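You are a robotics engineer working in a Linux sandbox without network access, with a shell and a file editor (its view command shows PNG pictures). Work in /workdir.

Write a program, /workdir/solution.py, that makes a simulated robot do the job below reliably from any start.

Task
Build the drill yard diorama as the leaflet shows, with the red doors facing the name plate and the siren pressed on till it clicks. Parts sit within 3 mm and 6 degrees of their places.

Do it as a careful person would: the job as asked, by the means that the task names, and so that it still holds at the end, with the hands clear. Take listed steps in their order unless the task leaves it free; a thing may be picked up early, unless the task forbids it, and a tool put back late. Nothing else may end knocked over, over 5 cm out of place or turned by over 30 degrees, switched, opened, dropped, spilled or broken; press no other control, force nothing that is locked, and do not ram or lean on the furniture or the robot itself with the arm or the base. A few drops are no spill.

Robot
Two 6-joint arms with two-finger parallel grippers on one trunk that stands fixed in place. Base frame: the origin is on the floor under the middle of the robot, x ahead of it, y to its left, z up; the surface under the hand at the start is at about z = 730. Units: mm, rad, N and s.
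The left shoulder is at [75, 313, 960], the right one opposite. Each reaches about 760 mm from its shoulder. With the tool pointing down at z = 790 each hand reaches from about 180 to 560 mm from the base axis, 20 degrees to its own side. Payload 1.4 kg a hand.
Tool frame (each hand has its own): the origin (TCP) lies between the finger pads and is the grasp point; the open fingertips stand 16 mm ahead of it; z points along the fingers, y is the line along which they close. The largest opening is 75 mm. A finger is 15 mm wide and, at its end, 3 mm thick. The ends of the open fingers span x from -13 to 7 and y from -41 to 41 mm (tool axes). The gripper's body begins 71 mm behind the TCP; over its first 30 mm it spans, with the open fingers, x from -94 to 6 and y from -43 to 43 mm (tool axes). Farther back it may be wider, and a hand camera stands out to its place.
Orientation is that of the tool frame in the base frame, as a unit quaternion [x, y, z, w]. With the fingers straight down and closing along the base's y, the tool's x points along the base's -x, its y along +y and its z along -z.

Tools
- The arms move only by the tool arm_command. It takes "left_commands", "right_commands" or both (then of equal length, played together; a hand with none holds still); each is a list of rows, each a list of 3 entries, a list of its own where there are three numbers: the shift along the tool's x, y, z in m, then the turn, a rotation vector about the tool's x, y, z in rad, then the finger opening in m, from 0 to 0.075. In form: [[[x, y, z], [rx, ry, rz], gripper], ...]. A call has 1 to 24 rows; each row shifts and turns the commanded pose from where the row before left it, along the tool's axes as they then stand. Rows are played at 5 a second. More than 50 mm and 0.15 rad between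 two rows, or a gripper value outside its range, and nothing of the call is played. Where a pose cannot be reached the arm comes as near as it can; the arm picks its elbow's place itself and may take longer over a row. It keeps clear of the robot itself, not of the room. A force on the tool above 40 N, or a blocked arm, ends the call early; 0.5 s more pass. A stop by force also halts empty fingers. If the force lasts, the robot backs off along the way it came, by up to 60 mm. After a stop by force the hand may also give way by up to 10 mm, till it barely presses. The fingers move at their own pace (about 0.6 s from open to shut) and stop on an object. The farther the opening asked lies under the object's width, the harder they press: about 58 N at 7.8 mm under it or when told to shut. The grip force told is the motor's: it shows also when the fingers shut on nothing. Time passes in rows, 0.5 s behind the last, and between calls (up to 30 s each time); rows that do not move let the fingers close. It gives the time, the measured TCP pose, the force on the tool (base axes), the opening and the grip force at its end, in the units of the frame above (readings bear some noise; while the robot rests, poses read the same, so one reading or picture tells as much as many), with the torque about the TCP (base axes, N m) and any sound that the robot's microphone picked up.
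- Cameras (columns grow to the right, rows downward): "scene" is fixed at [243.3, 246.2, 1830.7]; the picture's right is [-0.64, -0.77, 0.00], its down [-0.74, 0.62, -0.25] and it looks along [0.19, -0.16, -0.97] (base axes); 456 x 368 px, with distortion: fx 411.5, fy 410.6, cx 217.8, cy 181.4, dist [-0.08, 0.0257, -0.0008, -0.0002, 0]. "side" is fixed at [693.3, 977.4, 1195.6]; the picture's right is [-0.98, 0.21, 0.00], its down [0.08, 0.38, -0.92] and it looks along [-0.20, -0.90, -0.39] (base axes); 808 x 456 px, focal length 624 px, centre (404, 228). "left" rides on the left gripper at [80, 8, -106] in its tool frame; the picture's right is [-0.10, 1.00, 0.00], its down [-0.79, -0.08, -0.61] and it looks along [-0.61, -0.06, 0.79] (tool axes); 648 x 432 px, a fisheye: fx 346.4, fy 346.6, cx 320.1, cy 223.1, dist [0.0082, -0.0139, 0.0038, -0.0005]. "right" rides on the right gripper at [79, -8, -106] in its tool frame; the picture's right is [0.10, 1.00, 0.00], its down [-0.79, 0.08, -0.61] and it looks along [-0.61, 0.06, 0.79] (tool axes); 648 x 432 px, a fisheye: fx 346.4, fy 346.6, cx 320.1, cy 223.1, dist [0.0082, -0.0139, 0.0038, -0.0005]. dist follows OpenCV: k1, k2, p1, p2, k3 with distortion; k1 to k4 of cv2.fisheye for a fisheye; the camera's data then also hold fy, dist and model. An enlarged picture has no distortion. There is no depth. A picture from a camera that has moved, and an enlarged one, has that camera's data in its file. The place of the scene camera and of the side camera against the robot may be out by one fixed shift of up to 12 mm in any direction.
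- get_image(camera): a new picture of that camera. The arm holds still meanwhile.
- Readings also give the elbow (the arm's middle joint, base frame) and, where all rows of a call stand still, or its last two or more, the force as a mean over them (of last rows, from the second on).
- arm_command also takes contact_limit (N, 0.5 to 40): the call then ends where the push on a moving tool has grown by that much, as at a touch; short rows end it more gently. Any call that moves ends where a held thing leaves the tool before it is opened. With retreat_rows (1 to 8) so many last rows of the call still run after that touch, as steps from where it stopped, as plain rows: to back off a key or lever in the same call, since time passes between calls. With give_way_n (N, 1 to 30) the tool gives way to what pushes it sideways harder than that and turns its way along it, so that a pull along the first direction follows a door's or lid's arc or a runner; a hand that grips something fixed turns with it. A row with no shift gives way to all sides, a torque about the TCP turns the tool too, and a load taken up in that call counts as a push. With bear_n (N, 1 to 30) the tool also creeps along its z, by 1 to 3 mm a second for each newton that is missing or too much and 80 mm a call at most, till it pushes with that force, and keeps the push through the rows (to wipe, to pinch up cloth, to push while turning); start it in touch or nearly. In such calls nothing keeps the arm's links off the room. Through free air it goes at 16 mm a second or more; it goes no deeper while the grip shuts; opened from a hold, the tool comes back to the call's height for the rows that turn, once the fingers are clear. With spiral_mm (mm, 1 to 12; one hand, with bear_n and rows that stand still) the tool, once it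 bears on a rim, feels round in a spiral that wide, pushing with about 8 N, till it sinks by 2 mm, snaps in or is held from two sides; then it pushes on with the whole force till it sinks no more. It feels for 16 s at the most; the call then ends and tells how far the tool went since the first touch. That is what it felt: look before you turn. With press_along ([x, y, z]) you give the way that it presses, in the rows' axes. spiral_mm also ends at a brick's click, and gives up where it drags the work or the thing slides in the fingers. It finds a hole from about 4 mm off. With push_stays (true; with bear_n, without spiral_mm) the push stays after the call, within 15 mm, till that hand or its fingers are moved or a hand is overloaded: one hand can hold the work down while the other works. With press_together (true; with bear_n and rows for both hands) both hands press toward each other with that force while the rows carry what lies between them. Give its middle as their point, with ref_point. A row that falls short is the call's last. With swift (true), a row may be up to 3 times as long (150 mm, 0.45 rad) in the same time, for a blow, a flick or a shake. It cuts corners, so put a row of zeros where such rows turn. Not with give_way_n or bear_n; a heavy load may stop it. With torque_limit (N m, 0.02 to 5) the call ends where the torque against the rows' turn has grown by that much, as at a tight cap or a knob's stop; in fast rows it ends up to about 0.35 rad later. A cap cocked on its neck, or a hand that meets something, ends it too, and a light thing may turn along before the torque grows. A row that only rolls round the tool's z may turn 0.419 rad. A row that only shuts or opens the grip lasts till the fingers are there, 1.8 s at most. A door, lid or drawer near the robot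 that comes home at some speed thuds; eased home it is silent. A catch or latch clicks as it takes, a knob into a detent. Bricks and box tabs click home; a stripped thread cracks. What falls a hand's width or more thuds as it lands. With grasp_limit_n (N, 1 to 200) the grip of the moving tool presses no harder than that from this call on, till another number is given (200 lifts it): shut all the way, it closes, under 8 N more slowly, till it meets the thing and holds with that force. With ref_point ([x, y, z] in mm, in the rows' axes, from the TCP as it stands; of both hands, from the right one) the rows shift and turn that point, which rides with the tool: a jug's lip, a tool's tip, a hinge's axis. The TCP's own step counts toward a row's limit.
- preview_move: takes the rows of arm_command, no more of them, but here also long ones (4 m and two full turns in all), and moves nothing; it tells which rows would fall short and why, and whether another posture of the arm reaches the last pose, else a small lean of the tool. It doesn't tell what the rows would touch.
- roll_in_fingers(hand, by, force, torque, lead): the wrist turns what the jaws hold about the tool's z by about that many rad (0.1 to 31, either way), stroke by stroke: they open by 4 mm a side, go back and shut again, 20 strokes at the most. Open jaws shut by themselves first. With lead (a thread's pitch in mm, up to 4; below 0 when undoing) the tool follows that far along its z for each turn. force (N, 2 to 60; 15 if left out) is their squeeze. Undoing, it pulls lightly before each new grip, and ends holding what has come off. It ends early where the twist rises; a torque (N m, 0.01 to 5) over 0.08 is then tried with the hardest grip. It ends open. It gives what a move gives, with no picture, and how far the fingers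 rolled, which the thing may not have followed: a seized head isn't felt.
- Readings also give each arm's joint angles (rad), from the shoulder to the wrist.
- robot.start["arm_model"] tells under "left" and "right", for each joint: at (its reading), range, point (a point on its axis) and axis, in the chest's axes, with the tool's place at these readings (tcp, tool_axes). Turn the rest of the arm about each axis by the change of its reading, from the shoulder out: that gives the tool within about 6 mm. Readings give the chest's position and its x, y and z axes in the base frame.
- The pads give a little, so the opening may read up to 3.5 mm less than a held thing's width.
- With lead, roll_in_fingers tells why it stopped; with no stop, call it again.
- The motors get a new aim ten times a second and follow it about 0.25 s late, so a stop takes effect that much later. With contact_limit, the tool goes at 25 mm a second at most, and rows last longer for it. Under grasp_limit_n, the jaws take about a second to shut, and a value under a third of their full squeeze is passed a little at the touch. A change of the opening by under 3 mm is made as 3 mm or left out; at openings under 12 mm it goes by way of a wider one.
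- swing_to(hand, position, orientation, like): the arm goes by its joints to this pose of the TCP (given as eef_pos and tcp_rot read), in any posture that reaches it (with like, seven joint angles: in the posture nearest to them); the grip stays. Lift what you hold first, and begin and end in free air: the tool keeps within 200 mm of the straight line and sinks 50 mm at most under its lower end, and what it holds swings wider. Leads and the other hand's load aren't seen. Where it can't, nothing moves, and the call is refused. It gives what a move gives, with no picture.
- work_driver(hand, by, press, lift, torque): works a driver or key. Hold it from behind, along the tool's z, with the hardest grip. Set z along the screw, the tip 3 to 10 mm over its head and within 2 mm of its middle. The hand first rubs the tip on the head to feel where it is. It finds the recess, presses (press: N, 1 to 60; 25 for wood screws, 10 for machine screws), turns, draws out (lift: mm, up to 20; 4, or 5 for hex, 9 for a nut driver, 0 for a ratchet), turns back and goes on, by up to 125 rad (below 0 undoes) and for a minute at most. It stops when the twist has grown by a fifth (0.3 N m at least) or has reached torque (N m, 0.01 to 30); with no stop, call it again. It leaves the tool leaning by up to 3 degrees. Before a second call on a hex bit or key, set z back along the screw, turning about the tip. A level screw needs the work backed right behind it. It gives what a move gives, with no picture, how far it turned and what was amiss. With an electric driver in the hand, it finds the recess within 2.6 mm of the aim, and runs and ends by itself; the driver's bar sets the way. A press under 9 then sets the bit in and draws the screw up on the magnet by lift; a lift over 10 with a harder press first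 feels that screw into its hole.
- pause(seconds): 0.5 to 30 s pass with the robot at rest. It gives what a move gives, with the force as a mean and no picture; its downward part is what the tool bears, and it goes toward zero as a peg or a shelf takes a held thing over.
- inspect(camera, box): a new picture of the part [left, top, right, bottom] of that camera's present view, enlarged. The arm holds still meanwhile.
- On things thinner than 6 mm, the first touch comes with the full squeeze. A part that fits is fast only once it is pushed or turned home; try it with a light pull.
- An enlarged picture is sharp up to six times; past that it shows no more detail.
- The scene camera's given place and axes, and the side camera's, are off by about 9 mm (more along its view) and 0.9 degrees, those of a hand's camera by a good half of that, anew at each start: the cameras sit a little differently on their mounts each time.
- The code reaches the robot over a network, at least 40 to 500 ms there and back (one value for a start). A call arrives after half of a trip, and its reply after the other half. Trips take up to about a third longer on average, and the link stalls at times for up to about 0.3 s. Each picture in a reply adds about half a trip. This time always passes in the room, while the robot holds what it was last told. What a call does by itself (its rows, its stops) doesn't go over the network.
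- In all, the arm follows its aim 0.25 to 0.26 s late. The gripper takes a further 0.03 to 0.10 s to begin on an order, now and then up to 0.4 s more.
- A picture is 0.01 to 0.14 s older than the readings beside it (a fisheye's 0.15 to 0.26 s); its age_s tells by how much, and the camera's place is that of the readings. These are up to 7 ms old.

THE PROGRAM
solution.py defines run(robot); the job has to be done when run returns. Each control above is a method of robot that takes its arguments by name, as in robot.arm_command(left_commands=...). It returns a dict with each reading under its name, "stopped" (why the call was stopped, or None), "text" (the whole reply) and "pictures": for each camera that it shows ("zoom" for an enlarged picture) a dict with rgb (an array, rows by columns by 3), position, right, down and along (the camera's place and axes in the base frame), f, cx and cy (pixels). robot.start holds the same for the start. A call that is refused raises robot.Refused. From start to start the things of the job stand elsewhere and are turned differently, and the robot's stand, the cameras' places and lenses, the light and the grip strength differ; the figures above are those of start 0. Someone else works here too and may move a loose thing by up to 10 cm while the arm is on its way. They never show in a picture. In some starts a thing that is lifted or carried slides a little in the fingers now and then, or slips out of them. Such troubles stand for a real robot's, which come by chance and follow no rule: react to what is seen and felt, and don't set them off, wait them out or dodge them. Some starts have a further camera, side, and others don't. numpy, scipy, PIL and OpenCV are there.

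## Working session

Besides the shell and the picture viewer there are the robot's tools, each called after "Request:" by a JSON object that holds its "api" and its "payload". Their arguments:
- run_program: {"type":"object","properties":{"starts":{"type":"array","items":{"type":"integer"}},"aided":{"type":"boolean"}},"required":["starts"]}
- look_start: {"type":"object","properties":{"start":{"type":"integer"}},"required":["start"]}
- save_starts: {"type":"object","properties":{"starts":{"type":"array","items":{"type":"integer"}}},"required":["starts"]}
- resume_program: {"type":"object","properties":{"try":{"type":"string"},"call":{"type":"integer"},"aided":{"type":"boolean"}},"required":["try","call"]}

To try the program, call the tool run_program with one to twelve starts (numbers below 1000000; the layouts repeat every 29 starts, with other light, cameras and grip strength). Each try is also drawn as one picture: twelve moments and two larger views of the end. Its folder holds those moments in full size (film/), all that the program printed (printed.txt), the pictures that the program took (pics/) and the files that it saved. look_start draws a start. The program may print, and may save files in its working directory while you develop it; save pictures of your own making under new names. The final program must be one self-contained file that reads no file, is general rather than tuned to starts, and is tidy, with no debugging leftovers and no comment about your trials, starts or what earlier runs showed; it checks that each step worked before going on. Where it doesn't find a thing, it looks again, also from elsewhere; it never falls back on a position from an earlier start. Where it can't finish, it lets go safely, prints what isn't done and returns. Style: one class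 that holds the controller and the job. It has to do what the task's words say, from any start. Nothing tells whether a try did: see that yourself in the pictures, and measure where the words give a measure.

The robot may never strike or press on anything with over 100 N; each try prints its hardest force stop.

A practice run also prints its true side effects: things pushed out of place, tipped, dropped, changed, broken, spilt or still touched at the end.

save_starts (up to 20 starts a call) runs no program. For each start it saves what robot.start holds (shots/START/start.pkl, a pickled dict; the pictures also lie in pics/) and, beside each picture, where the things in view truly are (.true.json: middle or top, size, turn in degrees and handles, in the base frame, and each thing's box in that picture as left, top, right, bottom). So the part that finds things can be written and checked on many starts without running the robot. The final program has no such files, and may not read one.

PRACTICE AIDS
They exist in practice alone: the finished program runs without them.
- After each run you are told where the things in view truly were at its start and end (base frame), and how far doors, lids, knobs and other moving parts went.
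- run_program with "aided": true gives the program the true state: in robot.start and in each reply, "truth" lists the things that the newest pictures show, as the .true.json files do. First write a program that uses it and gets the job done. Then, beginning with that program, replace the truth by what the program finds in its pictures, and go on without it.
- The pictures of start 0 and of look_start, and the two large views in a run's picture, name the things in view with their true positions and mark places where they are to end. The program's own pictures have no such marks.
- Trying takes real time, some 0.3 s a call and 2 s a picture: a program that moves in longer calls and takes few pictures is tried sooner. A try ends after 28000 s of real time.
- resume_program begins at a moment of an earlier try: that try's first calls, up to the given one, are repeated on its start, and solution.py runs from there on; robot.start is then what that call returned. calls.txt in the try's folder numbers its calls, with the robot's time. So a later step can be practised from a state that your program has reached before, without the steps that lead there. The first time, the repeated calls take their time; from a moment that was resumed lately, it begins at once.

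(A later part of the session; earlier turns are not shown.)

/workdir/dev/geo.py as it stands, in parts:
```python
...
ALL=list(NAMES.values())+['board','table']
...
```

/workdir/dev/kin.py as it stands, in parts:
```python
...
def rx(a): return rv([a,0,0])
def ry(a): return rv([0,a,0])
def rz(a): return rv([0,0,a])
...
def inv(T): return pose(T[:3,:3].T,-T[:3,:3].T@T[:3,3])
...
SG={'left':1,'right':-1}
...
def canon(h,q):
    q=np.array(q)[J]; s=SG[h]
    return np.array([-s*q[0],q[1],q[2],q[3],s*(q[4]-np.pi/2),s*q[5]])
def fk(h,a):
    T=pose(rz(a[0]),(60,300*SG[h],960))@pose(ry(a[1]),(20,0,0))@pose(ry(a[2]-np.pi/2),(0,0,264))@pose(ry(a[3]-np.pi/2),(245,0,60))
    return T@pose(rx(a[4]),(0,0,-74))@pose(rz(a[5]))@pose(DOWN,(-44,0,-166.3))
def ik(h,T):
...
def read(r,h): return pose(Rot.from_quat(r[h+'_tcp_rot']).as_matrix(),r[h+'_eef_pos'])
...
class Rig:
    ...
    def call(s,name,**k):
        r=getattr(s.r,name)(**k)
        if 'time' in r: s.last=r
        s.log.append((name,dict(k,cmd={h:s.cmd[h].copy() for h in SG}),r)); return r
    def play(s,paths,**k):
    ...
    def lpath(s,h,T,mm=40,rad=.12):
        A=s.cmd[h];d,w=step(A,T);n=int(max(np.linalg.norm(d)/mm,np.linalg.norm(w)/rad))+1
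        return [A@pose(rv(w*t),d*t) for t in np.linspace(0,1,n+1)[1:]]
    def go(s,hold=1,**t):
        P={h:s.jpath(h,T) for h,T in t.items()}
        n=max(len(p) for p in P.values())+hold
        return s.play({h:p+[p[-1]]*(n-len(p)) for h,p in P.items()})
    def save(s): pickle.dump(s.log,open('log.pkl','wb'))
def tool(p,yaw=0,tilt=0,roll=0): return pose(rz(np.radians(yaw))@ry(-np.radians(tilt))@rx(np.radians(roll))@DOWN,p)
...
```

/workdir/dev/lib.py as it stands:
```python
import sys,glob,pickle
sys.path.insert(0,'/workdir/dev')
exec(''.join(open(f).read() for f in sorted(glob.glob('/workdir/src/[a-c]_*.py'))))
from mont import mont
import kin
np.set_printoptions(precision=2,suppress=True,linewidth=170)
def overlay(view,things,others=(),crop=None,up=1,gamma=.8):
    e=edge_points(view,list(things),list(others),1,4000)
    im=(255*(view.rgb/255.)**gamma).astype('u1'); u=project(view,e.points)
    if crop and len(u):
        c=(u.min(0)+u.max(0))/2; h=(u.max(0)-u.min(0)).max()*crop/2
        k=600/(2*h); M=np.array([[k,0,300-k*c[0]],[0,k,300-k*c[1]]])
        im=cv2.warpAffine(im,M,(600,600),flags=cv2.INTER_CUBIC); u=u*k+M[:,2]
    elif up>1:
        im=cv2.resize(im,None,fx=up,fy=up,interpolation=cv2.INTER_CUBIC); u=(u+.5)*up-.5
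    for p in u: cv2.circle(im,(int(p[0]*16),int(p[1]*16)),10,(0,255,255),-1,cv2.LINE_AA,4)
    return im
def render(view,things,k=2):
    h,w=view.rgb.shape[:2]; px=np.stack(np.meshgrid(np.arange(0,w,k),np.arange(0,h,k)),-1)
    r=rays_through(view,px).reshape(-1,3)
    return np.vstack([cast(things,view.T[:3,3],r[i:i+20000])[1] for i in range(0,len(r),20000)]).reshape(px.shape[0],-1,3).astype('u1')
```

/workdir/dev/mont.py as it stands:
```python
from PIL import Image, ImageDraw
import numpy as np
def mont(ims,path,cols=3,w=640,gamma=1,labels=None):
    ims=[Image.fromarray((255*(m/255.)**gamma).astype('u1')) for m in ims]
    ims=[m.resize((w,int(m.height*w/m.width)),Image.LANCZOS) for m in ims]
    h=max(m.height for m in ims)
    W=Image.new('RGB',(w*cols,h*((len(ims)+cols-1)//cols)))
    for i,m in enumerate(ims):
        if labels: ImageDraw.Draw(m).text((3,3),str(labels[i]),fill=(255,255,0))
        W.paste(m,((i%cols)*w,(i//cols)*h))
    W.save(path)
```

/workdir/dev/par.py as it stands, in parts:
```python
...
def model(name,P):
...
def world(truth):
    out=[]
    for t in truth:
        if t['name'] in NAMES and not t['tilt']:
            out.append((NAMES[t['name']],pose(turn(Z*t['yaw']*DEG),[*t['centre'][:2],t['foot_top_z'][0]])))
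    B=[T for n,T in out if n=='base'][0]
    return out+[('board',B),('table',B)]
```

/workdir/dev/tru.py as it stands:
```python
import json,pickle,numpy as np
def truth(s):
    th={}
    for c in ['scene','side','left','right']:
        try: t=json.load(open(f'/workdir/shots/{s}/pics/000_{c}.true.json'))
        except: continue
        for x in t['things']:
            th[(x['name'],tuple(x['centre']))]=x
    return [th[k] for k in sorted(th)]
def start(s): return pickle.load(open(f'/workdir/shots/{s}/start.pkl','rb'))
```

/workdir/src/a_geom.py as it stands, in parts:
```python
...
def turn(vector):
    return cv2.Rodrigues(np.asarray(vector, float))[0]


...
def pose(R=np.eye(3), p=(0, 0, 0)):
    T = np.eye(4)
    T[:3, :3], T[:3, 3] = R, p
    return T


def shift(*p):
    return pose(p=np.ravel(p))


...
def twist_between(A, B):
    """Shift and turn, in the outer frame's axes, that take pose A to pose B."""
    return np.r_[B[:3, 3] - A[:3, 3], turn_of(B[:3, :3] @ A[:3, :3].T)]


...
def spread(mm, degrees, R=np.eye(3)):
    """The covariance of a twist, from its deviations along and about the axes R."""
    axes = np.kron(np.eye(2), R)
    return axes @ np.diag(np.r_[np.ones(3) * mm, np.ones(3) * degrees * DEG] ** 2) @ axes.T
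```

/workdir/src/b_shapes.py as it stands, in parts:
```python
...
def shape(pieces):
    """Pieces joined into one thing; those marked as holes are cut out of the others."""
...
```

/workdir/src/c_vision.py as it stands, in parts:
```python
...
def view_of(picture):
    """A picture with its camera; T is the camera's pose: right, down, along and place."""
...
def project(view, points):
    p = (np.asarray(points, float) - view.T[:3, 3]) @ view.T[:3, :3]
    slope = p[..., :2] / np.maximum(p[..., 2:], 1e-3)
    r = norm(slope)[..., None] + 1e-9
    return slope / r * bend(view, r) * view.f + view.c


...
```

View /workdir/start0/pics/000_scene.png

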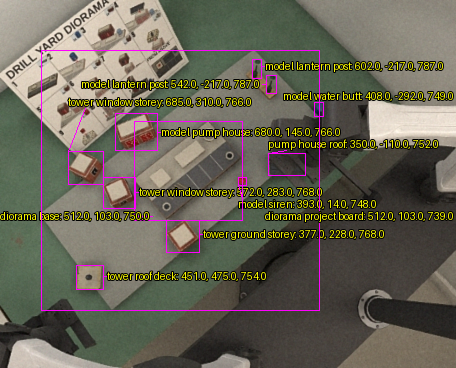

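View /workdir/start0/pics/000_side.png

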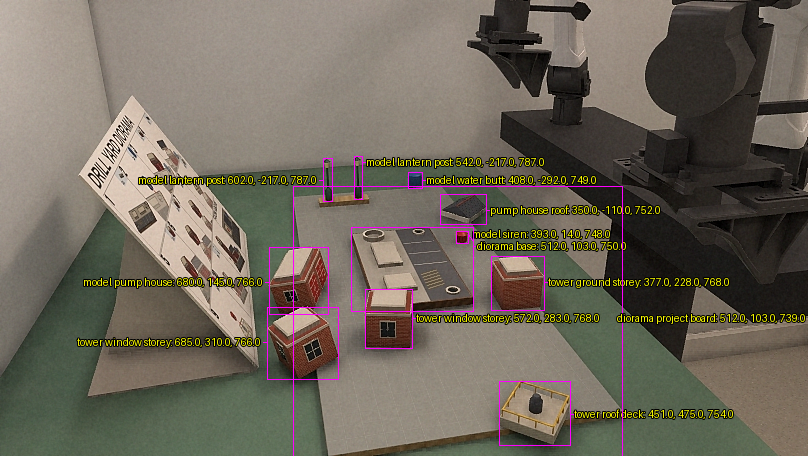

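```bash
cd /workdir && cat dev/t1.py dev/t2.py dev/geo.py solution.py; python3 -c "
import sys; sys.path.insert(0,'dev')
from tru import *
for t in truth(0): print({k:t[k] for k in t if k not in('box',)})
"
```

```text
from par import *
import time
M={n:model(n,P) for n in list(NAMES.values())+['board','table']}
ims=[]
for s in (14,5,1):
  L=pickle.load(open(f'../runs/005_start{s}/log.pkl','rb')); W=world(L[0][2]['truth'])
  for n,k,r in L:
    if 'time' in r: last=r
    if n=='get_image' and k['camera'] in('left','right'):
        h=k['camera'];v=view_of(r['pictures'][h]); t=time.time(); tcp=kin.read(last,h)
        th=[(M[n],T) for n,T in W if n not in('table',)]; th.sort(key=lambda x:x[0] is not M['base']); ot=[(M[n],T) for n,T in W if n=='table']
        f=fit(v,th,ot,tcp[:3,3],spread(7,2.5)); v.T=inv(f.motion)@v.T
        f2=fit(v,th[:1],th[1:]+ot,v.T[:3,3],spread(1,.4)); v.T=inv(f2.motion)@v.T
        print(s,h,'%.2f %.2f %.2fs'%(f.match,f2.match,time.time()-t),-f.twist[:3],-f.twist[3:]/DEG,kin.canon(h,last[h+'_joint angles']))
        ims.append(overlay(v,th,ot))
mont(ims[0:60:10],'/tmp/a.png')
from geo import *
D=pics(); C,poses=pickle.load(open('geo.pkl','rb')); M={n:model(n,P) for n in ALL}
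ims=[]
def crop(v,T,pt,half,th):
    u=project(v,at(T,pt)); h=half*v.f[0]/norm(at(T,pt)-v.T[:3,3]); k=240/h; A=np.array([[k,0,240-k*u[0]],[0,k,240-k*u[1]]])
    im=cv2.warpAffine(v.rgb,A,(480,480),flags=cv2.INTER_CUBIC); e=edge_points(v,th,[],2,6000)
    for p in project(v,e.points)*k+A[:,2]: cv2.circle(im,(int(p[0]*16),int(p[1]*16)),14,(0,255,255),-1,cv2.LINE_AA,4)
    return im
for j,(tag,c,v,W,piv) in enumerate(D):
    if tag.startswith('6_start14') or '_start14:' in tag and j>60:
      i=[i for i,(n,T) in enumerate(W) if n=='base'][0]; v.T=C[j][2]; T=poses[j,i]
      if v.model is None and int(tag.split(':')[1])>70:
        for pt,half in (((104,34,16),28),((-108,-46,14),16),((-72,24,18),36),((108,-46,14),16),((-10,26,18),30)):
            if inside(v,project(v,at(T,pt)),40): ims.append(crop(v,T,pt,half,[(M['base'],T)]))
mont(ims[:8],'/tmp/a.png',cols=4,w=480)
from par import *
import par, json, os, tru
if os.path.exists('P.json'): P.update(json.load(open('P.json')))
ALL=list(NAMES.values())+['board','table']
def pics():
    out=[]
    for d in sorted(glob.glob('../runs/00[56]_*')):
        L=pickle.load(open(d+'/log.pkl','rb')); W=world(L[0][2]['truth']); held=None
        for i,(n,k,r) in enumerate(L):
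            if 'time' in r: last=r
            if n in('get_image','inspect'):
                c=k['camera']; p=list(r['pictures'].values())[0]
                if c=='side' and n=='inspect': continue
                if c in kin.SG and last[c+'_grip_width']<70: continue
                if d.endswith('6_start2') and i>45: continue
                out.append((d[-9:]+f':{i}',c,view_of(p),W,kin.read(last,c)[:3,3] if c in kin.SG else W[-1][1][:3,3]))
    for s in range(0,29):
        d=tru.start(s); W=world(tru.truth(s)); out.append((f's{s}','side',view_of(d['pictures']['side']),W,W[-1][1][:3,3]))
    return out
def measure(v,form,T,ot):
    e=edge_points(v,[(form,T)],ot,1,500)
    if len(e.points)<30: return None
    lk,w=edge_likeness(v,e,1,5); sh=np.arange(-5,6)
    k=(lk*np.exp(-.5*(sh/3)**2))[:,1:-1].argmax(1)+1; i=np.arange(len(k)); a,b,c=lk[i,k-1],lk[i,k],lk[i,k+1]
    d=sh[k]+np.clip(.5*(a-c)/(a-2*b+c-1e-9),-.5,.5); ok=b>.25
    loc=at(inv(T),e.points); A,B=form.edges[:,0],form.edges[:,1]
    t=np.clip(np.einsum('nej,ej->ne',loc[:,None]-A,B-A)/((B-A)**2).sum(1),0,1); dist=norm(loc[:,None]-A-t[...,None]*(B-A)); ed=dist.argmin(1)
    return Bag(e=e,d=d,w=w*b*ok,ed=ed,t=t[i,ed],T=T)
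def ends(nom,new): return np.vstack([np.stack([q.points[p.ends[0]],q.points[p.ends[1]]],1) for p,q in zip(nom.pieces,new.pieces)])
if __name__=='__main__':
    D=pics(); FIX=set('w h pz Hl Hw Hpz Dw Br Bt St Dqt Rl Rw'.split())-{'h'}
    M={n:model(n,P) for n in ALL}; poses={}
    for j,(tag,c,v,W,piv) in enumerate(D):
        th=[(M[n],T) for n,T in W if n!='table']; th.sort(key=lambda x:x[0] is not M['base']); ot=[(M['table'],W[-1][1])]
        f=fit(v,th,ot,piv,spread(8,2.5) if c in kin.SG else spread(14,.8)); v.T=inv(f.motion)@v.T
        for i,(n,T) in enumerate(W[:-1]): poses[j,i]=T
    for it in range(3):
        M={n:model(n,P) for n in ALL}
        for name in ALL[:-1]:
            M[name]=model(name,P)
            keys=[];dE=[];E0=ends(M[name],M[name])
            for k in P:
                if k in FIX: continue
                d=(ends(M[name],model(name,{**P,k:P[k]+.01}))-E0)/.01 if it==0 or k in used[name] else np.zeros(1)
                if np.abs(d).max()>0: keys.append(k);dE.append(d)
            used=globals().setdefault('used',{}); used[name]=keys
            dE=np.array(dE); H=np.zeros((len(keys),)*2); g=np.zeros(len(keys)); cnt=0; ms=[]
            for j,(tag,c,v,W,piv) in enumerate(D):
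                for i,(n,_) in enumerate(W[:-1]):
                    if n!=name: continue
                    T=poses[j,i]; ot=[(M[m],poses.get((j,l),U)) for l,(m,U) in enumerate(W) if l!=i]
                    sc=v.f[0]/norm(T[:3,3]-v.T[:3,3])
                    if sc<(.75 if name!='board' else .3) or not inside(v,project(v,T[:3,3]),-100 if name in('base','board') else 10): continue
                    if name=='base' and c=='side' and j%3: continue
                    f=fit(v,[(M[n],T)],ot,T[:3,3],spread(2.5 if it==0 else .7,1 if name not in('base','board') else .4))
                    if f.match<.2: continue
                    poses[j,i]=T=f.motion@T; m=measure(v,M[n],T,ot)
                    if m is None: continue
                    e=m.e; Jp=np.c_[e.normal,np.cross(e.points-T[:3,3],e.normal)]/e.pitch[:,None]
                    dp=dE[:,m.ed,0]*(1-m.t)[:,None]+dE[:,m.ed,1]*m.t[:,None]
                    Jk=np.einsum('knj,nj->nk',dp,e.normal@T[:3,:3])/e.pitch[:,None]
                    w=m.w/(1+(m.d/2)**2); Hpp=Jp.T@(Jp*w[:,None])+np.linalg.inv(spread(2,1))*2; Hpk=Jp.T@(Jk*w[:,None]); K=np.linalg.solve(Hpp,Hpk)
                    H+=Jk.T@(Jk*w[:,None])-Hpk.T@K; g+=Jk.T@(w*m.d)-K.T@(Jp.T@(w*m.d)); cnt+=1; ms.append(f.match)
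            x=np.linalg.solve(H+np.eye(len(keys))*3,g); sd=np.sqrt(np.diag(np.linalg.inv(H+np.eye(len(keys))*3)))*1.5
            for k,d,s in zip(keys,x,sd): P[k]+=float(d)
            if it==2: print(name,cnt,'%.2f'%np.mean(ms),' '.join(f'{k}={P[k]:.1f}'+(f'({s:.1f})' if s>.25 else '') for k,s in zip(keys,sd)))
    json.dump(P,open('P.json','w'))
    pickle.dump(([(t,c,v.T) for t,c,v,W,p in D],poses),open('geo.pkl','wb'))
import sys; sys.path.insert(0,'/workdir/dev')
from kin import *
import time
def run(robot):
    t0=time.time()
    g=Rig(robot)
    tr=robot.start['truth']
    B=np.array([x for x in tr if x['name']=='diorama base'][0]['centre'])
    park={'left':tool((240,480,1020),40),'right':tool((300,-290,1030),5)}
    sd=g.last['pictures']['side']; sc=g.last['pictures']['scene']
    def zoom(cam,c,P,half):
        u=project(c,np.array(P,float)); h,w=c['rgb'].shape[:2]
        b=[max(0,u[0]-half),max(0,u[1]-half*h/w),min(w,u[0]+half),min(h,u[1]+half*h/w)]
        if b[2]-b[0]>10 and b[3]-b[1]>10: return g.call('inspect',camera=cam,box=[int(x) for x in b])
    g.go(**park)
    def line(h,T,hold=1,**k):
        p=g.lpath(h,T); return g.play({h:p+[T]*hold},**k)
    def grip(h,w,**k):
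        g.grip[h]=w; return g.play({h:[g.cmd[h]]},**k)
    first=abs(robot.start['left_eef_pos'][0]-292.8)<1
    todo=[('tower ground storey','left',8),('tower roof deck','left',6),('model siren','left',12),('tower window storey','left',8)] if first else [('model water butt','right',8),('pump house roof','right',4),('model lantern post','right',10),('model pump house','right',8)]
    for name,h,dz in todo:
        t=sorted([x for x in tr if x['name']==name],key=lambda x:x['centre'][0])[0]
        c=np.array(t['centre']); az=np.degrees(np.arctan2(c[1]-300*SG[h],c[0]-60))
        per=180 if 'pump' in name else 90
        yaw=(t['yaw']-az+per/2)%per-per/2+az
        if name in('model siren','model water butt'): yaw=az
        if name=='model lantern post': yaw=80
        T=tool(c+[0,0,dz],yaw)
        H=T@pose(p=(0,0,-70))
        g.go(**{h:T@pose(p=(0,0,-140))},hold=0); line(h,H,2)
        p=g.call('get_image',camera=h)['pictures'][h]; zoom(h,p,c,130)
        line(h,T@pose(p=(0,0,-15)),0,contact_limit=12);r=line(h,T,contact_limit=12)
        r=grip(h,0,grasp_limit_n=20); print(name,r[h+'_grip_width'],r[h+'_grip_force'])
        line(h,T@pose(p=(0,0,-30)),2)
        p=g.call('get_image',camera=h)['pictures'][h]; r=g.call('inspect',camera=h,box=[140,60,500,340])
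        up=T@pose(p=(0,0,-150)); line(h,up,0)
        S=tool((380,330,1000),0,0,70) if h=='left' else tool((380,-20,1000),0,0,70)
        if h=='right': S=tool((400,0,1020),0,20,80)
        g.go(**{h:S},hold=2); zoom('side',sd,S[:3,3],75)
        g.go(**{h:up},hold=0); line(h,T@pose(p=(0,0,-15)),0); line(h,T,contact_limit=8); grip(h,75); line(h,up,0)
    # base close-ups
    h='left' if first else 'right'
    for i,(p,yaw) in enumerate([((0,72,100),-20),((0,-20,100),-70),((-40,110,90),-40)] if first else [((0,-100,100),20),((-20,-30,100),70),((-90,0,90),30)]):
        T=tool(B+p,yaw,10); g.go(**{h:T},hold=2); g.call('get_image',camera=h); g.call('inspect',camera=h,box=[160,20,480,300])
    g.go(**{h:park[h]},hold=0)
    for w in (50,25,0):
        g.grip['left']=g.grip['right']=w; g.play({k:[g.cmd[k]]*3 for k in SG})
        for k in SG: g.call('get_image',camera=k)
    g.save(); print('real',time.time()-t0,'sim',g.last['time'])
{'name': 'diorama base', 'centre': [512.0, 103.0, 750.0], 'size': [260.0, 140.0, 22.0], 'yaw': -90.0, 'tilt': 0, 'foot_top_z': [739.0, 761.0]}
{'name': 'diorama project board', 'centre': [512.0, 103.0, 739.0], 'size': [760.0, 320.0, 19.0], 'yaw': -90.0, 'tilt': 0, 'foot_top_z': [730.0, 749.0]}
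{'name': 'model lantern post', 'centre': [542.0, -217.0, 787.0], 'size': [15.0, 15.0, 97.0], 'yaw': -90.0, 'tilt': 0, 'foot_top_z': [739.0, 836.0]}
{'name': 'model lantern post', 'centre': [602.0, -217.0, 787.0], 'size': [15.0, 15.0, 97.0], 'yaw': -90.0, 'tilt': 0, 'foot_top_z': [739.0, 836.0]}
{'name': 'model pump house', 'centre': [680.0, 145.0, 766.0], 'size': [92.0, 52.0, 56.0], 'yaw': -108.0, 'tilt': 13, 'foot_top_z': [730.0, 802.0]}
{'name': 'model siren', 'centre': [393.0, 14.0, 748.0], 'size': [21.0, 21.0, 18.0], 'yaw': -132.0, 'tilt': 0, 'foot_top_z': [739.0, 757.0]}
{'name': 'model water butt', 'centre': [408.0, -292.0, 749.0], 'size': [30.0, 30.0, 38.0], 'yaw': -163.0, 'tilt': 0, 'foot_top_z': [730.0, 768.0]}
{'name': 'pump house roof', 'centre': [350.0, -110.0, 752.0], 'size': [98.0, 58.0, 27.0], 'yaw': -128.0, 'tilt': 10, 'foot_top_z': [730.0, 775.0]}
{'name': 'tower ground storey', 'centre': [377.0, 228.0, 768.0], 'size': [56.0, 56.0, 58.0], 'yaw': -3.0, 'tilt': 0, 'foot_top_z': [739.0, 797.0]}
{'name': 'tower roof deck', 'centre': [451.0, 475.0, 754.0], 'size': [58.0, 58.0, 31.0], 'yaw': -131.0, 'tilt': 0, 'foot_top_z': [739.0, 770.0]}
{'name': 'tower window storey', 'centre': [572.0, 283.0, 768.0], 'size': [56.0, 56.0, 58.0], 'yaw': 165.0, 'tilt': 0, 'foot_top_z': [739.0, 797.0]}
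{'name': 'tower window storey', 'centre': [685.0, 310.0, 766.0], 'size': [56.0, 56.0, 58.0], 'yaw': -157.0, 'tilt': 12, 'foot_top_z': [730.0, 802.0]}
```

```bash
cd /workdir/dev && python3 - <<'E'
import json
P=json.load(open('P.json'))
P.update(bh=14,ph=8,ch=2,chh=2,tx=-72,ty=24,tw=21.7,hx=28,hy=26,hl=39.7,hw=19.7,bx=104,by=34,bo=19,bi=15.7,brh=8,s1=-108,s2=108,sy=-46,so=11,si=7.5,sh=1.5,h=50,Hh=48,co=0.02,Lt=97)
json.dump(P,open('P.json','w'))
E
cat > t3.py <<'E'
from geo import *
M={n:model(n,P) for n in ALL}
out=[]
for d in sorted(glob.glob('../runs/005_*')):
  L=pickle.load(open(d+'/log.pkl','rb')); W=world(L[0][2]['truth']); last=prev=None
  for n,k,r in L:
    if 'time' in r: prev,last=last,r
    if n=='get_image' and k['camera'] in('left','right'):
        h=k['camera'];v=view_of(r['pictures'][h]); tcp=kin.read(last,h); T0=v.T.copy()
        th=[(M[n],T) for n,T in W if n not in('table',)]; th.sort(key=lambda x:x[0] is not M['base']); ot=[(M[n],T) for n,T in W if n=='table']
        f=fit(v,th,ot,tcp[:3,3],spread(7,2.5)); v.T=inv(f.motion)@v.T
        f2=fit(v,th[:1],th[1:]+ot,v.T[:3,3],spread(2,.8),most=500); v.T=inv(f2.motion)@v.T
        out.append(dict(run=d,h=h,q=kin.canon(h,last[h+'_joint angles']),q0=kin.canon(h,prev[h+'_joint angles']),tcp=tcp,read=T0,true=v.T.copy(),info=f2.information,match=f2.match,base=th[0][1]))
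pickle.dump(out,open('/tmp/t3.pkl','wb')); print(len(out),np.array([o['match'] for o in out]))
E
python3 t3.py
cat > t4.py <<'E'
from lib import *
from scipy.optimize import least_squares
D=pickle.load(open('/tmp/t3.pkl','rb'))
def chain(h,a):
    Ts=[pose(kin.rz(a[0]),(60,300*kin.SG[h],960))]
    for R,p in ((kin.ry(a[1]),(20,0,0)),(kin.ry(a[2]-np.pi/2),(0,0,264)),(kin.ry(a[3]-np.pi/2),(245,0,60)),(kin.rx(a[4]),(0,0,-74)),(kin.rz(a[5]),(0,0,0))): Ts.append(Ts[-1]@pose(R,p))
    return Ts
AX=[Z,Y,Y,Y,X,Z]
def grav(h,a):
    Ts=chain(h,a); ms=[(1,1.5,(0,0,132)),(2,1.2,(120,0,50)),(3,.4,(0,0,-40)),(5,.8,(-20,0,-70))]
    return np.array([sum(m*9.8*np.cross((at(Ts[k],c)-Ts[j][:3,3])/1000,-Z)@(Ts[j][:3,:3]@AX[j]) for k,m,c in ms if k>=j) for j in range(6)])
groups=sorted({(o['run'],o['h']) for o in D})
for o in D: o['g']=grav(o['h'],o['q']); o['mount']=inv(kin.fk(o['h'],o['q']))@o['read']; o['L']=np.linalg.cholesky(np.linalg.inv(np.linalg.inv(o['info']+np.eye(6)*1e-3)+spread(.3,.05))).T
def pred(o,x,use):
    q=o['q']+x[:6]*DEG+use[0]*x[12:18]*DEG*o['g']+use[1]*x[18:24]*DEG*np.tanh(o['g']/.05)+use[2]*x[24:30]*DEG*np.sign(o['q']-o['q0'])+use[3]*x[30:36]*DEG*(o['q']-[0,.5,1.5,1,0,0])
    return shift(x[36:39])@kin.fk(o['h'],q)@o['mount']@pose(turn(x[9:12]*DEG),x[6:9])
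for use in ((0,0,0,0),(1,0,0,0),(1,1,0,0),(1,0,1,0),(1,0,0,1),(1,1,1,1)):
  print('use',use); R=[]
  for g in groups:
    S=[o for o in D if (o['run'],o['h'])==g and o['match']>.25]
    sg=np.r_[[2]*6,[4]*3,[.5]*3,[.5,.3,.3,1,1,1],[.5]*6,[.5]*6,[1]*6,[.4]*3]
    f=least_squares(lambda x:np.r_[np.concatenate([o['L']@twist_between(o['true'],pred(o,x,use)) for o in S]),x/sg],np.zeros(39),loss='soft_l1',f_scale=2)
    x=f.x; E=np.array([twist_between(o['true']@inv(o['mount']),pred(o,x,use)@inv(o['mount'])) for o in S]); E[:,3:]/=DEG; R.append(E)
    if use in((1,0,0,0),(1,1,1,1)):
      print(g[0][-3:],g[1][0],len(S),'%.0f'%f.cost,'off',x[:6],'mount',x[6:12],'flex',x[12:18])
      if use[1]: print('     gs',x[18:24],'dir',x[24:30],'scale',x[30:36])
  print('  rms',np.vstack(R).std(0))
E
python3 t4.py
```

```text
60 [0.33 0.38 0.36 0.39 0.39 0.39 0.4  0.3  0.38 0.41 0.38 0.42 0.37 0.34 0.38 0.4  0.4  0.38 0.39 0.35 0.4  0.37 0.34 0.38 0.41 0.41 0.36 0.35 0.4  0.37 0.4  0.38 0.41
 0.4  0.46 0.39 0.38 0.4  0.35 0.41 0.37 0.41 0.42 0.37 0.4  0.4  0.37 0.41 0.34 0.37 0.36 0.37 0.38 0.35 0.41 0.36 0.43 0.38 0.38 0.43]
use (0, 0, 0, 0)
  rms [1.22 0.79 1.01 0.17 0.25 0.24]
use (1, 0, 0, 0)
rt1 l 10 86 off [-0.01 -1.61  2.31 -1.68 -0.28  0.35] mount [ 0.92 -0.41 -2.28 -0.06  0.14  0.09] flex [ 0.    0.09 -0.2   1.43  1.64  0.1 ]
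rt1 r 10 92 off [ 0.25 -1.94  2.09 -2.86  0.16 -2.37] mount [  0.68  -3.7  -12.49   0.46  -0.61  -0.28] flex [-0.    0.07 -0.    0.45  1.67  0.59]
t14 l 10 93 off [ 0.82  1.79 -0.25  1.89 -0.97 -0.64] mount [ 3.93 -0.4   3.38 -0.1  -0.12 -0.2 ] flex [-0.   -0.13 -0.19  0.83 -0.3   3.12]
t14 r 10 135 off [-0.3  -0.86  0.09 -2.73  0.68 -2.77] mount [ 4.35  2.85 -6.73  0.47  0.11  0.06] flex [-0.    0.07  0.06  0.78  2.05 -0.29]
rt5 l 10 112 off [ 0.38 -1.95  1.78 -2.97 -0.64  2.88] mount [-1.13  3.25 -1.63 -0.19  0.15 -0.06] flex [-0.    0.08  0.2   0.75  1.16 -3.56]
rt5 r 10 100 off [-0.73  1.65 -0.45  2.03 -0.54 -1.92] mount [-2.07 -0.06 -4.55 -0.46 -0.25  0.02] flex [-0.   -0.04 -0.07  0.48 -0.35 -0.2 ]
  rms [1.14 1.09 0.9  0.19 0.22 0.23]
use (1, 1, 0, 0)
  rms [1.12 1.08 0.88 0.19 0.23 0.23]
use (1, 0, 1, 0)
  rms [1.   1.03 0.84 0.16 0.24 0.14]
use (1, 0, 0, 1)
  rms [1.15 1.15 1.01 0.2  0.26 0.23]
use (1, 1, 1, 1)
rt1 l 10 42 off [ 0.14 -0.69  0.83 -1.06 -0.24  0.42] mount [ 0.97 -1.86 -1.05 -0.15  0.15  0.06] flex [-0.   -0.01  0.02  2.2  -0.72 -0.12]
     gs [-0.   -0.04  0.05 -0.23  0.23 -0.11] dir [-0.09 -0.02 -0.13 -0.05 -0.11 -0.24] scale [ 0.36  0.61  0.07 -0.52 -0.07  0.12]
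rt1 r 10 46 off [ 0.26 -2.32  2.04 -2.56 -0.06 -2.58] mount [  0.73  -4.31 -12.36   0.27  -0.51  -0.22] flex [ 0.    0.08  0.11 -0.41 -2.01  0.04]
     gs [ 0.   -0.13  0.11 -0.06  0.35 -0.03] dir [-0.05  0.   -0.08 -0.18 -0.06 -0.23] scale [ 0.39 -0.27 -0.29 -0.23 -0.56  0.3 ]
t14 l 10 42 off [ 0.72  1.17 -1.06  1.61 -1.01 -0.63] mount [ 4.4  -0.22  3.23 -0.05 -0.08 -0.19] flex [ 0.   -0.03 -0.01  1.91 -0.24 -0.18]
     gs [-0.    0.07 -0.06 -0.13  0.04 -0.38] dir [-0.13 -0.13 -0.03  0.13 -0.03 -0.25] scale [-0.31  0.1   0.37  0.27 -0.2  -0.16]
t14 r 10 67 off [-0.6  -2.13  3.62 -3.    0.4  -3.34] mount [ 5.35  2.51 -4.56  0.56  0.06  0.03] flex [ 0.   -0.   -0.23  0.7  -0.02  0.07]
     gs [-0.   -0.12  0.17 -0.33  0.13  0.28] dir [ 0.09 -0.2  -0.12 -0.02 -0.11 -0.07] scale [ 1.17 -0.   -1.3  -1.34  0.29  0.31]
rt5 l 10 73 off [ 0.98 -1.36  2.35 -2.92 -0.47  2.94] mount [-1.54  3.94 -0.3   0.01  0.07 -0.09] flex [ 0.   -0.04  0.17  0.39 -0.04  0.04]
     gs [-0.   -0.08  0.13 -0.07  0.33 -0.08] dir [-0.11 -0.09  0.03 -0.02 -0.06 -0.11] scale [ 1.25  1.22 -0.34 -0.5   1.22  0.26]
rt5 r 10 52 off [-0.93  1.25 -2.8   2.06 -0.48 -1.84] mount [-2.88 -0.45 -3.97 -0.33 -0.26  0.02] flex [-0.    0.03  0.38  0.84 -0.84 -0.09]
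     gs [ 0.    0.07 -0.14  0.04  0.23 -0.01] dir [-0.14 -0.1  -0.02 -0.18 -0.21 -0.08] scale [ 0.18 -0.27  0.12  0.89  1.28  0.04]
  rms [1.01 0.9  0.92 0.17 0.27 0.15]
```

```bash
cd /workdir/dev && cat > t5.py <<'E'
from lib import *
L=pickle.load(open('../runs/006_start14/log.pkl','rb')); ims=[]
V=[]
for i,(n,k,r) in enumerate(L):
    if 'time' in r: last=r
    if n=='get_image' and k['camera'] in kin.SG:
        h=k['camera']; V.append((i,h,last[h+'_grip_width'],view_of(r['pictures'][h]),kin.read(last,h)))
print([(v[0],v[1][0],v[2]) for v in V])
def pic(i,h,w,v,T):
    im=cv2.resize((255*(v.rgb/255.)**.55).astype('u1'),None,fx=1.5,fy=1.5,interpolation=cv2.INTER_CUBIC)
    for s in(1,-1):
        for x in(-13,7):
            for d in (0,3):
                u=project(v,at(T,(x,s*(w/2+d),16)))*1.5; cv2.circle(im,(int(u[0]),int(u[1])),2,(0,255,255),-1)
    return im
mont([pic(*V[i]) for i in (-7,-6,-4,-2)],'/tmp/a.png',cols=2,w=972)
E
python3 t5.py
```

```text
[(4, 'l', 75.1), (10, 'l', 55.8), (22, 'l', 74.8), (28, 'l', 57.1), (40, 'l', 75.1), (46, 'l', 0.0), (58, 'l', 74.5), (64, 'l', 55.8), (75, 'l', 74.8), (78, 'l', 74.8), (81, 'l', 74.8), (85, 'l', 51.0), (86, 'r', 50.0), (88, 'l', 24.1), (89, 'r', 25.2), (91, 'l', 0.0), (92, 'r', 0.0)]
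```

View /tmp/a.png

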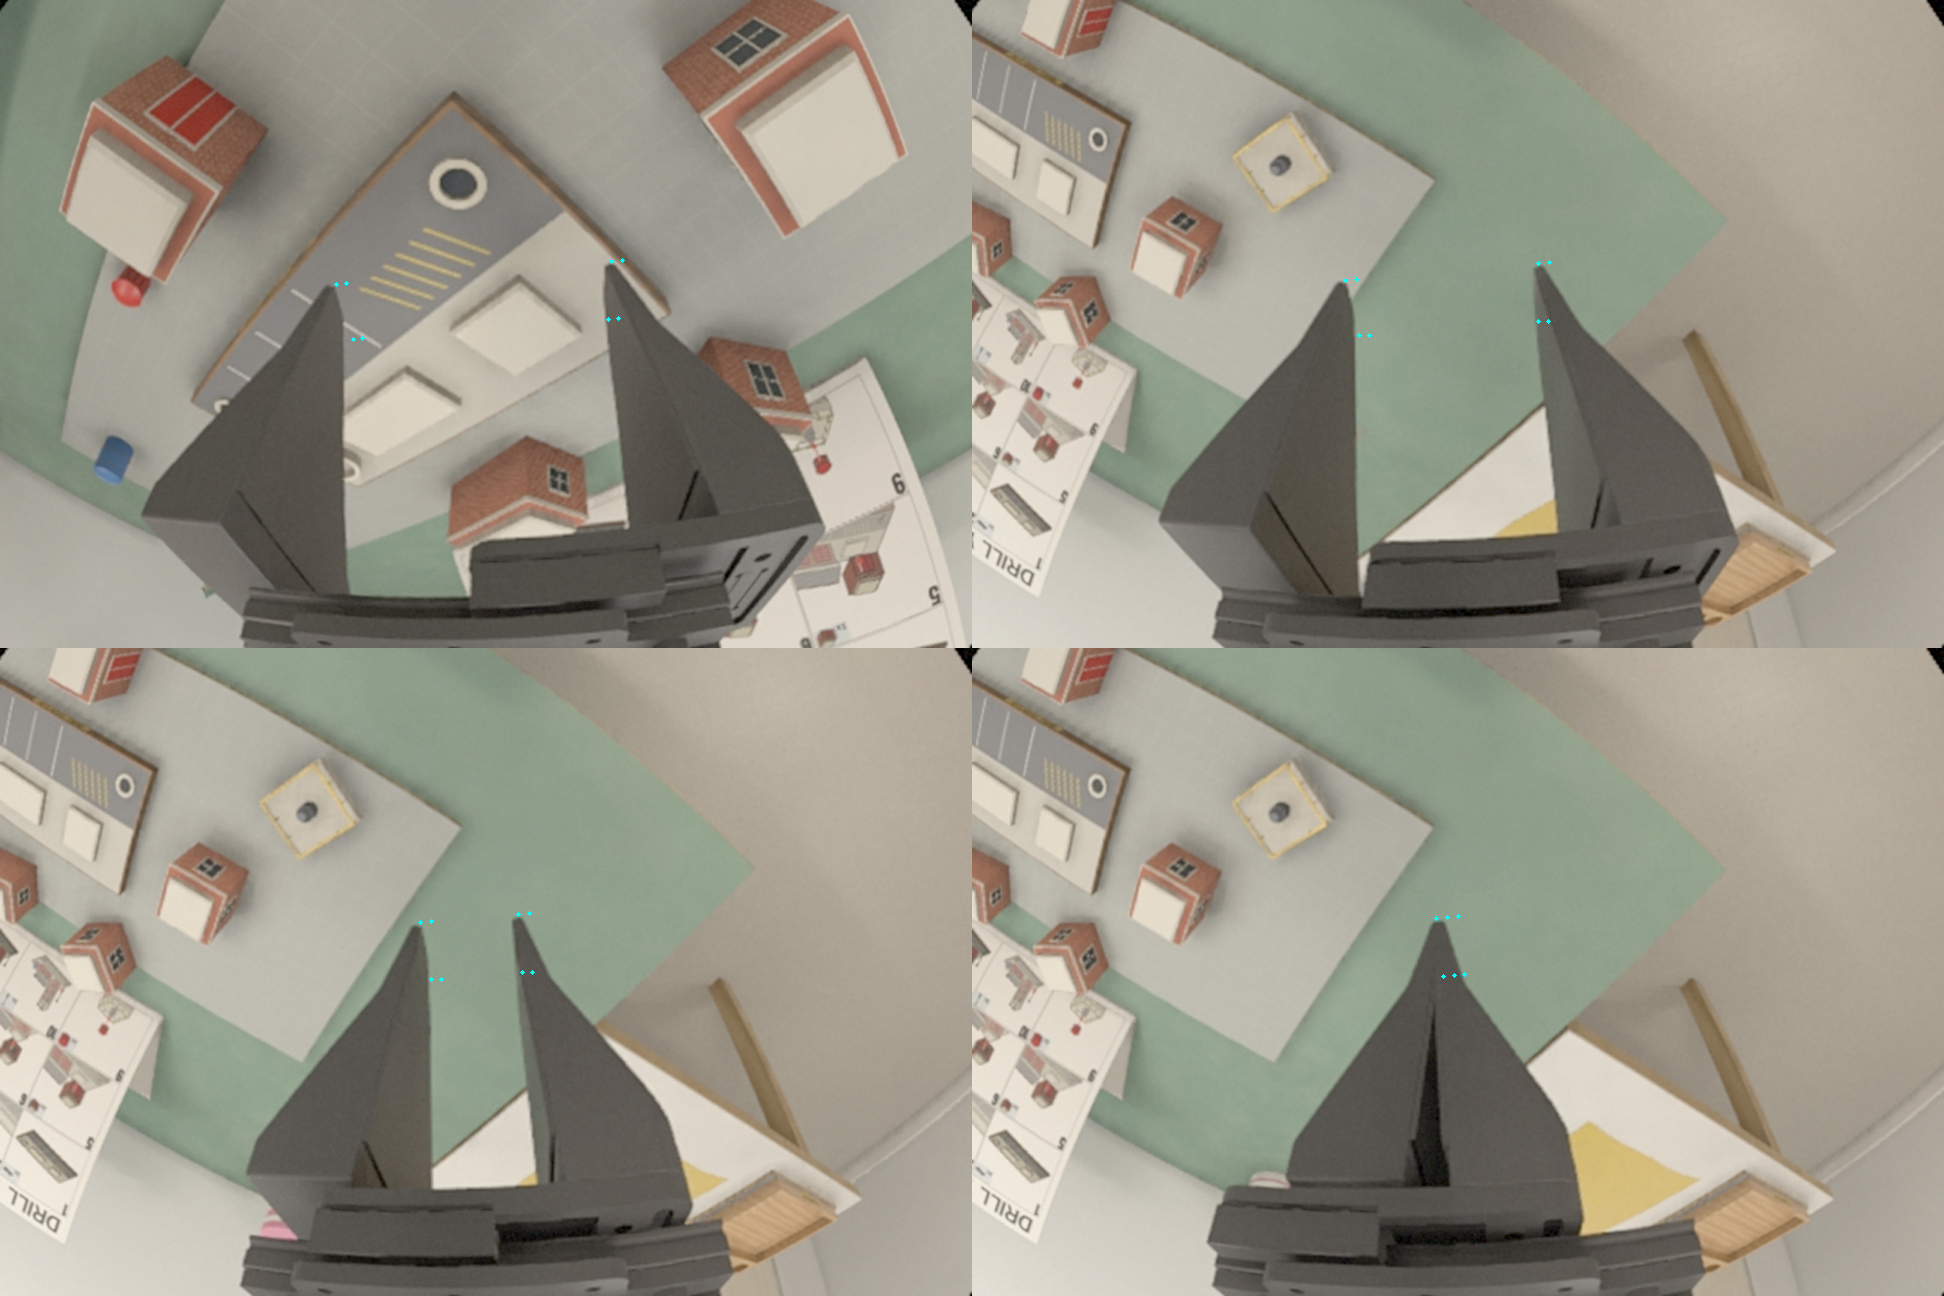

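```bash
cd /workdir/dev && cat > t6.py <<'E'
from lib import *
ims=[]
for s in (14,2):
  L=pickle.load(open(f'../runs/006_start{s}/log.pkl','rb'))
  for i,(n,k,r) in enumerate(L):
    if n=='inspect' and k['camera']=='side': ims.append(r['pictures']['zoom']['rgb'])
mont(ims[:8],'/tmp/a.png',cols=3,w=640,gamma=.55)
E
python3 t6.py
```

```text
(no output)
```

View /tmp/a.png

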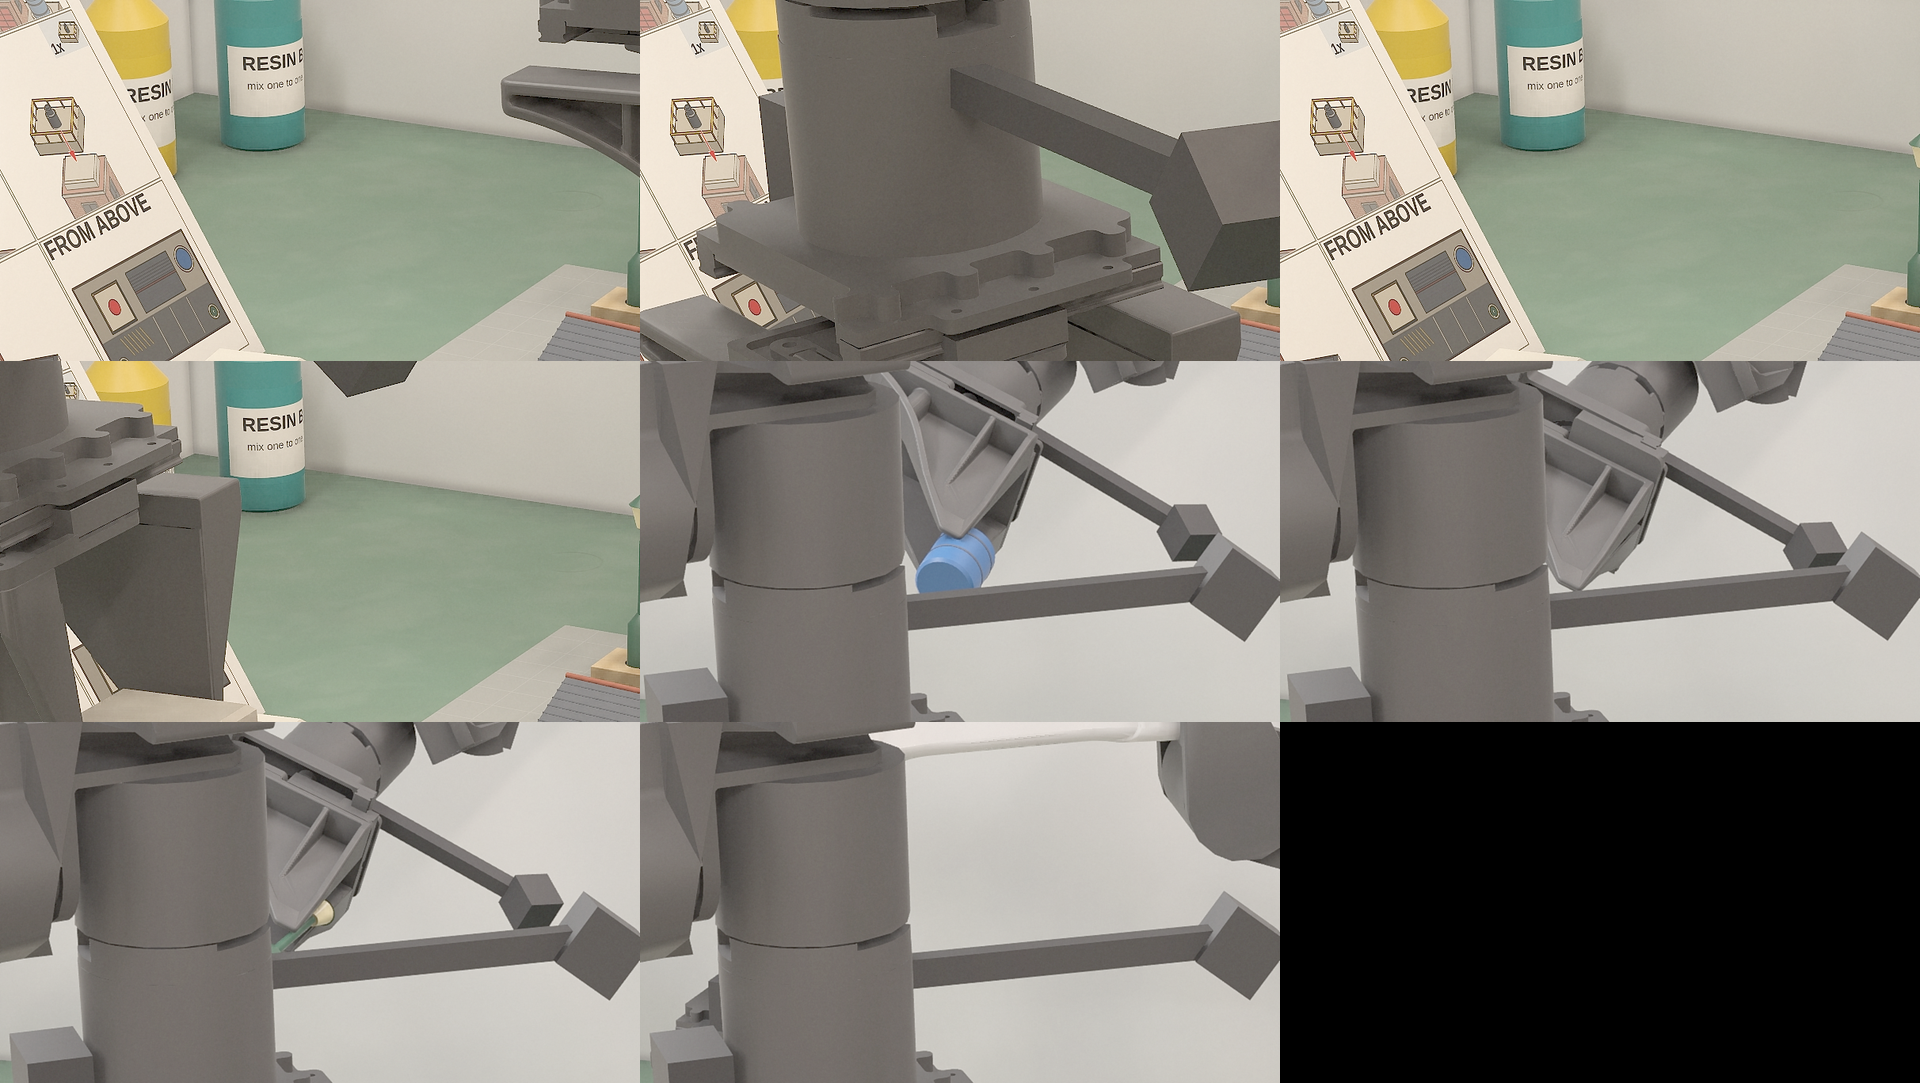

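```bash
cd /workdir && cat > solution.py <<'E'
import sys; sys.path.insert(0,'/workdir/dev')
from kin import *
import time
def run(robot):
    t0=time.time()
    g=Rig(robot)
    tr=robot.start['truth']
    B=np.array([x for x in tr if x['name']=='diorama base'][0]['centre'])
    park={'left':tool((240,480,1020),40),'right':tool((300,-290,1030),5)}
    sd=g.last['pictures']['side']
    def zoom(cam,c,P,half):
        u=project(c,np.array(P,float)); h,w=c['rgb'].shape[:2]
        b=[max(0,u[0]-half),max(0,u[1]-half*h/w),min(w,u[0]+half),min(h,u[1]+half*h/w)]
        if b[2]-b[0]>10 and b[3]-b[1]>10: return g.call('inspect',camera=cam,box=[int(x) for x in b])
    def line(h,T,hold=1,**k):
        p=g.lpath(h,T); return g.play({h:p+[T]*hold},**k)
    g.go(**park)
    first=abs(robot.start['left_eef_pos'][0]-292.8)<1
    if first:
        rng=np.random.default_rng(0)
        for P in ({'left':tool((430,330,880),0),'right':tool((430,-130,880),0,20)},{'left':tool((560,250,930),-10,35),'right':tool((330,-200,860),70,0)}):
            g.go(**P,hold=2); A={h:ik(h,P[h]) for h in P}
            u=np.array([1,1,1,2,2,2])*.002
            for k in list(range(1,9))+list(range(7,-9,-1))+list(range(-7,4)):
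                g.play({h:[fk(h,A[h]+u*k)] for h in P})
            g.call('pause',seconds=3)
            for i in range(16):
                d=rng.normal(size=6)*u*(4 if i<8 else 15)
                g.play({h:[fk(h,A[h]+d)]*(1+i%2) for h in P})
                if i%4==0: g.call('pause',seconds=1)
        # press on the board
        g.go(**park); h='left'; g.grip[h]=0
        T=tool(B+(-110,170,5),0); g.go(left=T@pose(p=(0,0,-120))); line(h,T@pose(p=(0,0,-25)),2)
        for d in list(range(-20,41,4))+[30,20,10,0,-10,-20]:
            r=line(h,T@pose(p=(0,0,d)),1)
            if r['stopped']: break
        line(h,T@pose(p=(0,0,-120)))
    else:
        for h,o,p in (('left','right',(430,200,930)),):
            for w in (75,):
                for yaw in (-15,-105,75,30):
                    g.grip[h]=w; T=tool(p,yaw); g.go(**{h:T},hold=2); zoom('side',sd,T[:3,3]+(0,0,45),85)
                    if yaw==-15: zoom('side',sd,T[:3,3]+(0,0,130),190)
                    c=g.call('get_image',camera=h); g.call('inspect',camera=h,box=[200,130,460,300])
        T=tool((420,150,900),0); g.go(left=T)
        for w in (75,0):
            g.grip['left']=w; g.play({'left':[T]*3})
            for p,yaw,tilt in (((400,-10,900),90,30),((330,20,880),60,35)):
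                g.go(right=tool(p,yaw,tilt),hold=2); c=g.call('get_image',camera='right')['pictures']['right']; zoom('right',c,T[:3,3]+(10,0,25),130)
            g.call('inspect',camera='left',box=[200,130,460,300])
    g.save(); print('real',time.time()-t0,'sim',g.last['time'])
E
python3 -c "
import sys; sys.path.insert(0,'dev')
from tru import *; from kin import *
for s in (14,2,0): print(start(s)['left_eef_pos'],start(s)['pictures']['side']['position'],[t['centre'][:2] for t in truth(s)])
for h,T in (('left',tool((430,330,880),0)),('right',tool((430,-130,880),0,20)),('left',tool((560,250,930),-10,35)),('right',tool((330,-200,860),70,0)),('right',tool((400,-10,900),90,30)),('right',tool((330,20,880),60,35)),('left',tool((430,200,930),-105)),('left',tool((430,200,930),75)),('left',tool((420,150,900),0))): print(ik(h,T))
"
```

```text
[292.8, 159.2, 1014.9] [  82.3  825.7 1179.9] [[462.0, 103.0], [462.0, 103.0], [492.0, -217.0], [552.0, -217.0], [608.0, 61.0], [323.0, 39.0], [363.0, -193.0], [508.0, -139.0], [318.0, 142.0], [348.0, 374.0], [462.0, 320.0], [613.0, 228.0]]
[297.8, 152.6, 1011.8] [  -3.8 1203.9 1386.1] [[412.0, 103.0], [412.0, 103.0], [442.0, -217.0], [502.0, -217.0], [537.0, -135.0], [286.0, -8.0], [290.0, -238.0], [417.0, -112.0], [308.0, 311.0], [371.0, 424.0], [480.0, 456.0], [590.0, 145.0]]
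[305.2, 547.8, 958.4] [ 693.3  977.4 1195.6] [[512.0, 103.0], [512.0, 103.0], [542.0, -217.0], [602.0, -217.0], [680.0, 145.0], [393.0, 14.0], [408.0, -292.0], [350.0, -110.0], [377.0, 228.0], [451.0, 475.0], [572.0, 283.0], [685.0, 310.0]]
[ 0.07233733  0.60174897  1.43849575  1.10134793 -0.         -0.07233733]
[ 0.44718771  0.43083423  1.6955363   0.69811684 -0.14844487 -0.42340959]
[-0.0896569   0.521217    1.43613793  0.57506584 -0.04864364 -0.06958129]
[ 0.46033614  0.27968634  1.99775123  0.86415508 -0.          0.76139434]
[0.62432345 0.51067915 1.51677986 0.78864746 0.41772201 0.87689793]
[0.8409059  0.27736484 1.99106547 0.27232879 0.11775855 0.16977272]
[-0.37823492  0.45124306  1.46806771  1.22228189 -0.         -1.4543608 ]
[-0.14963623  0.45048664  1.46917114  1.22193487 -0.          1.45863316]
[-0.35551158  0.65311558  1.27454256  1.21393451 -0.          0.35551158]
```

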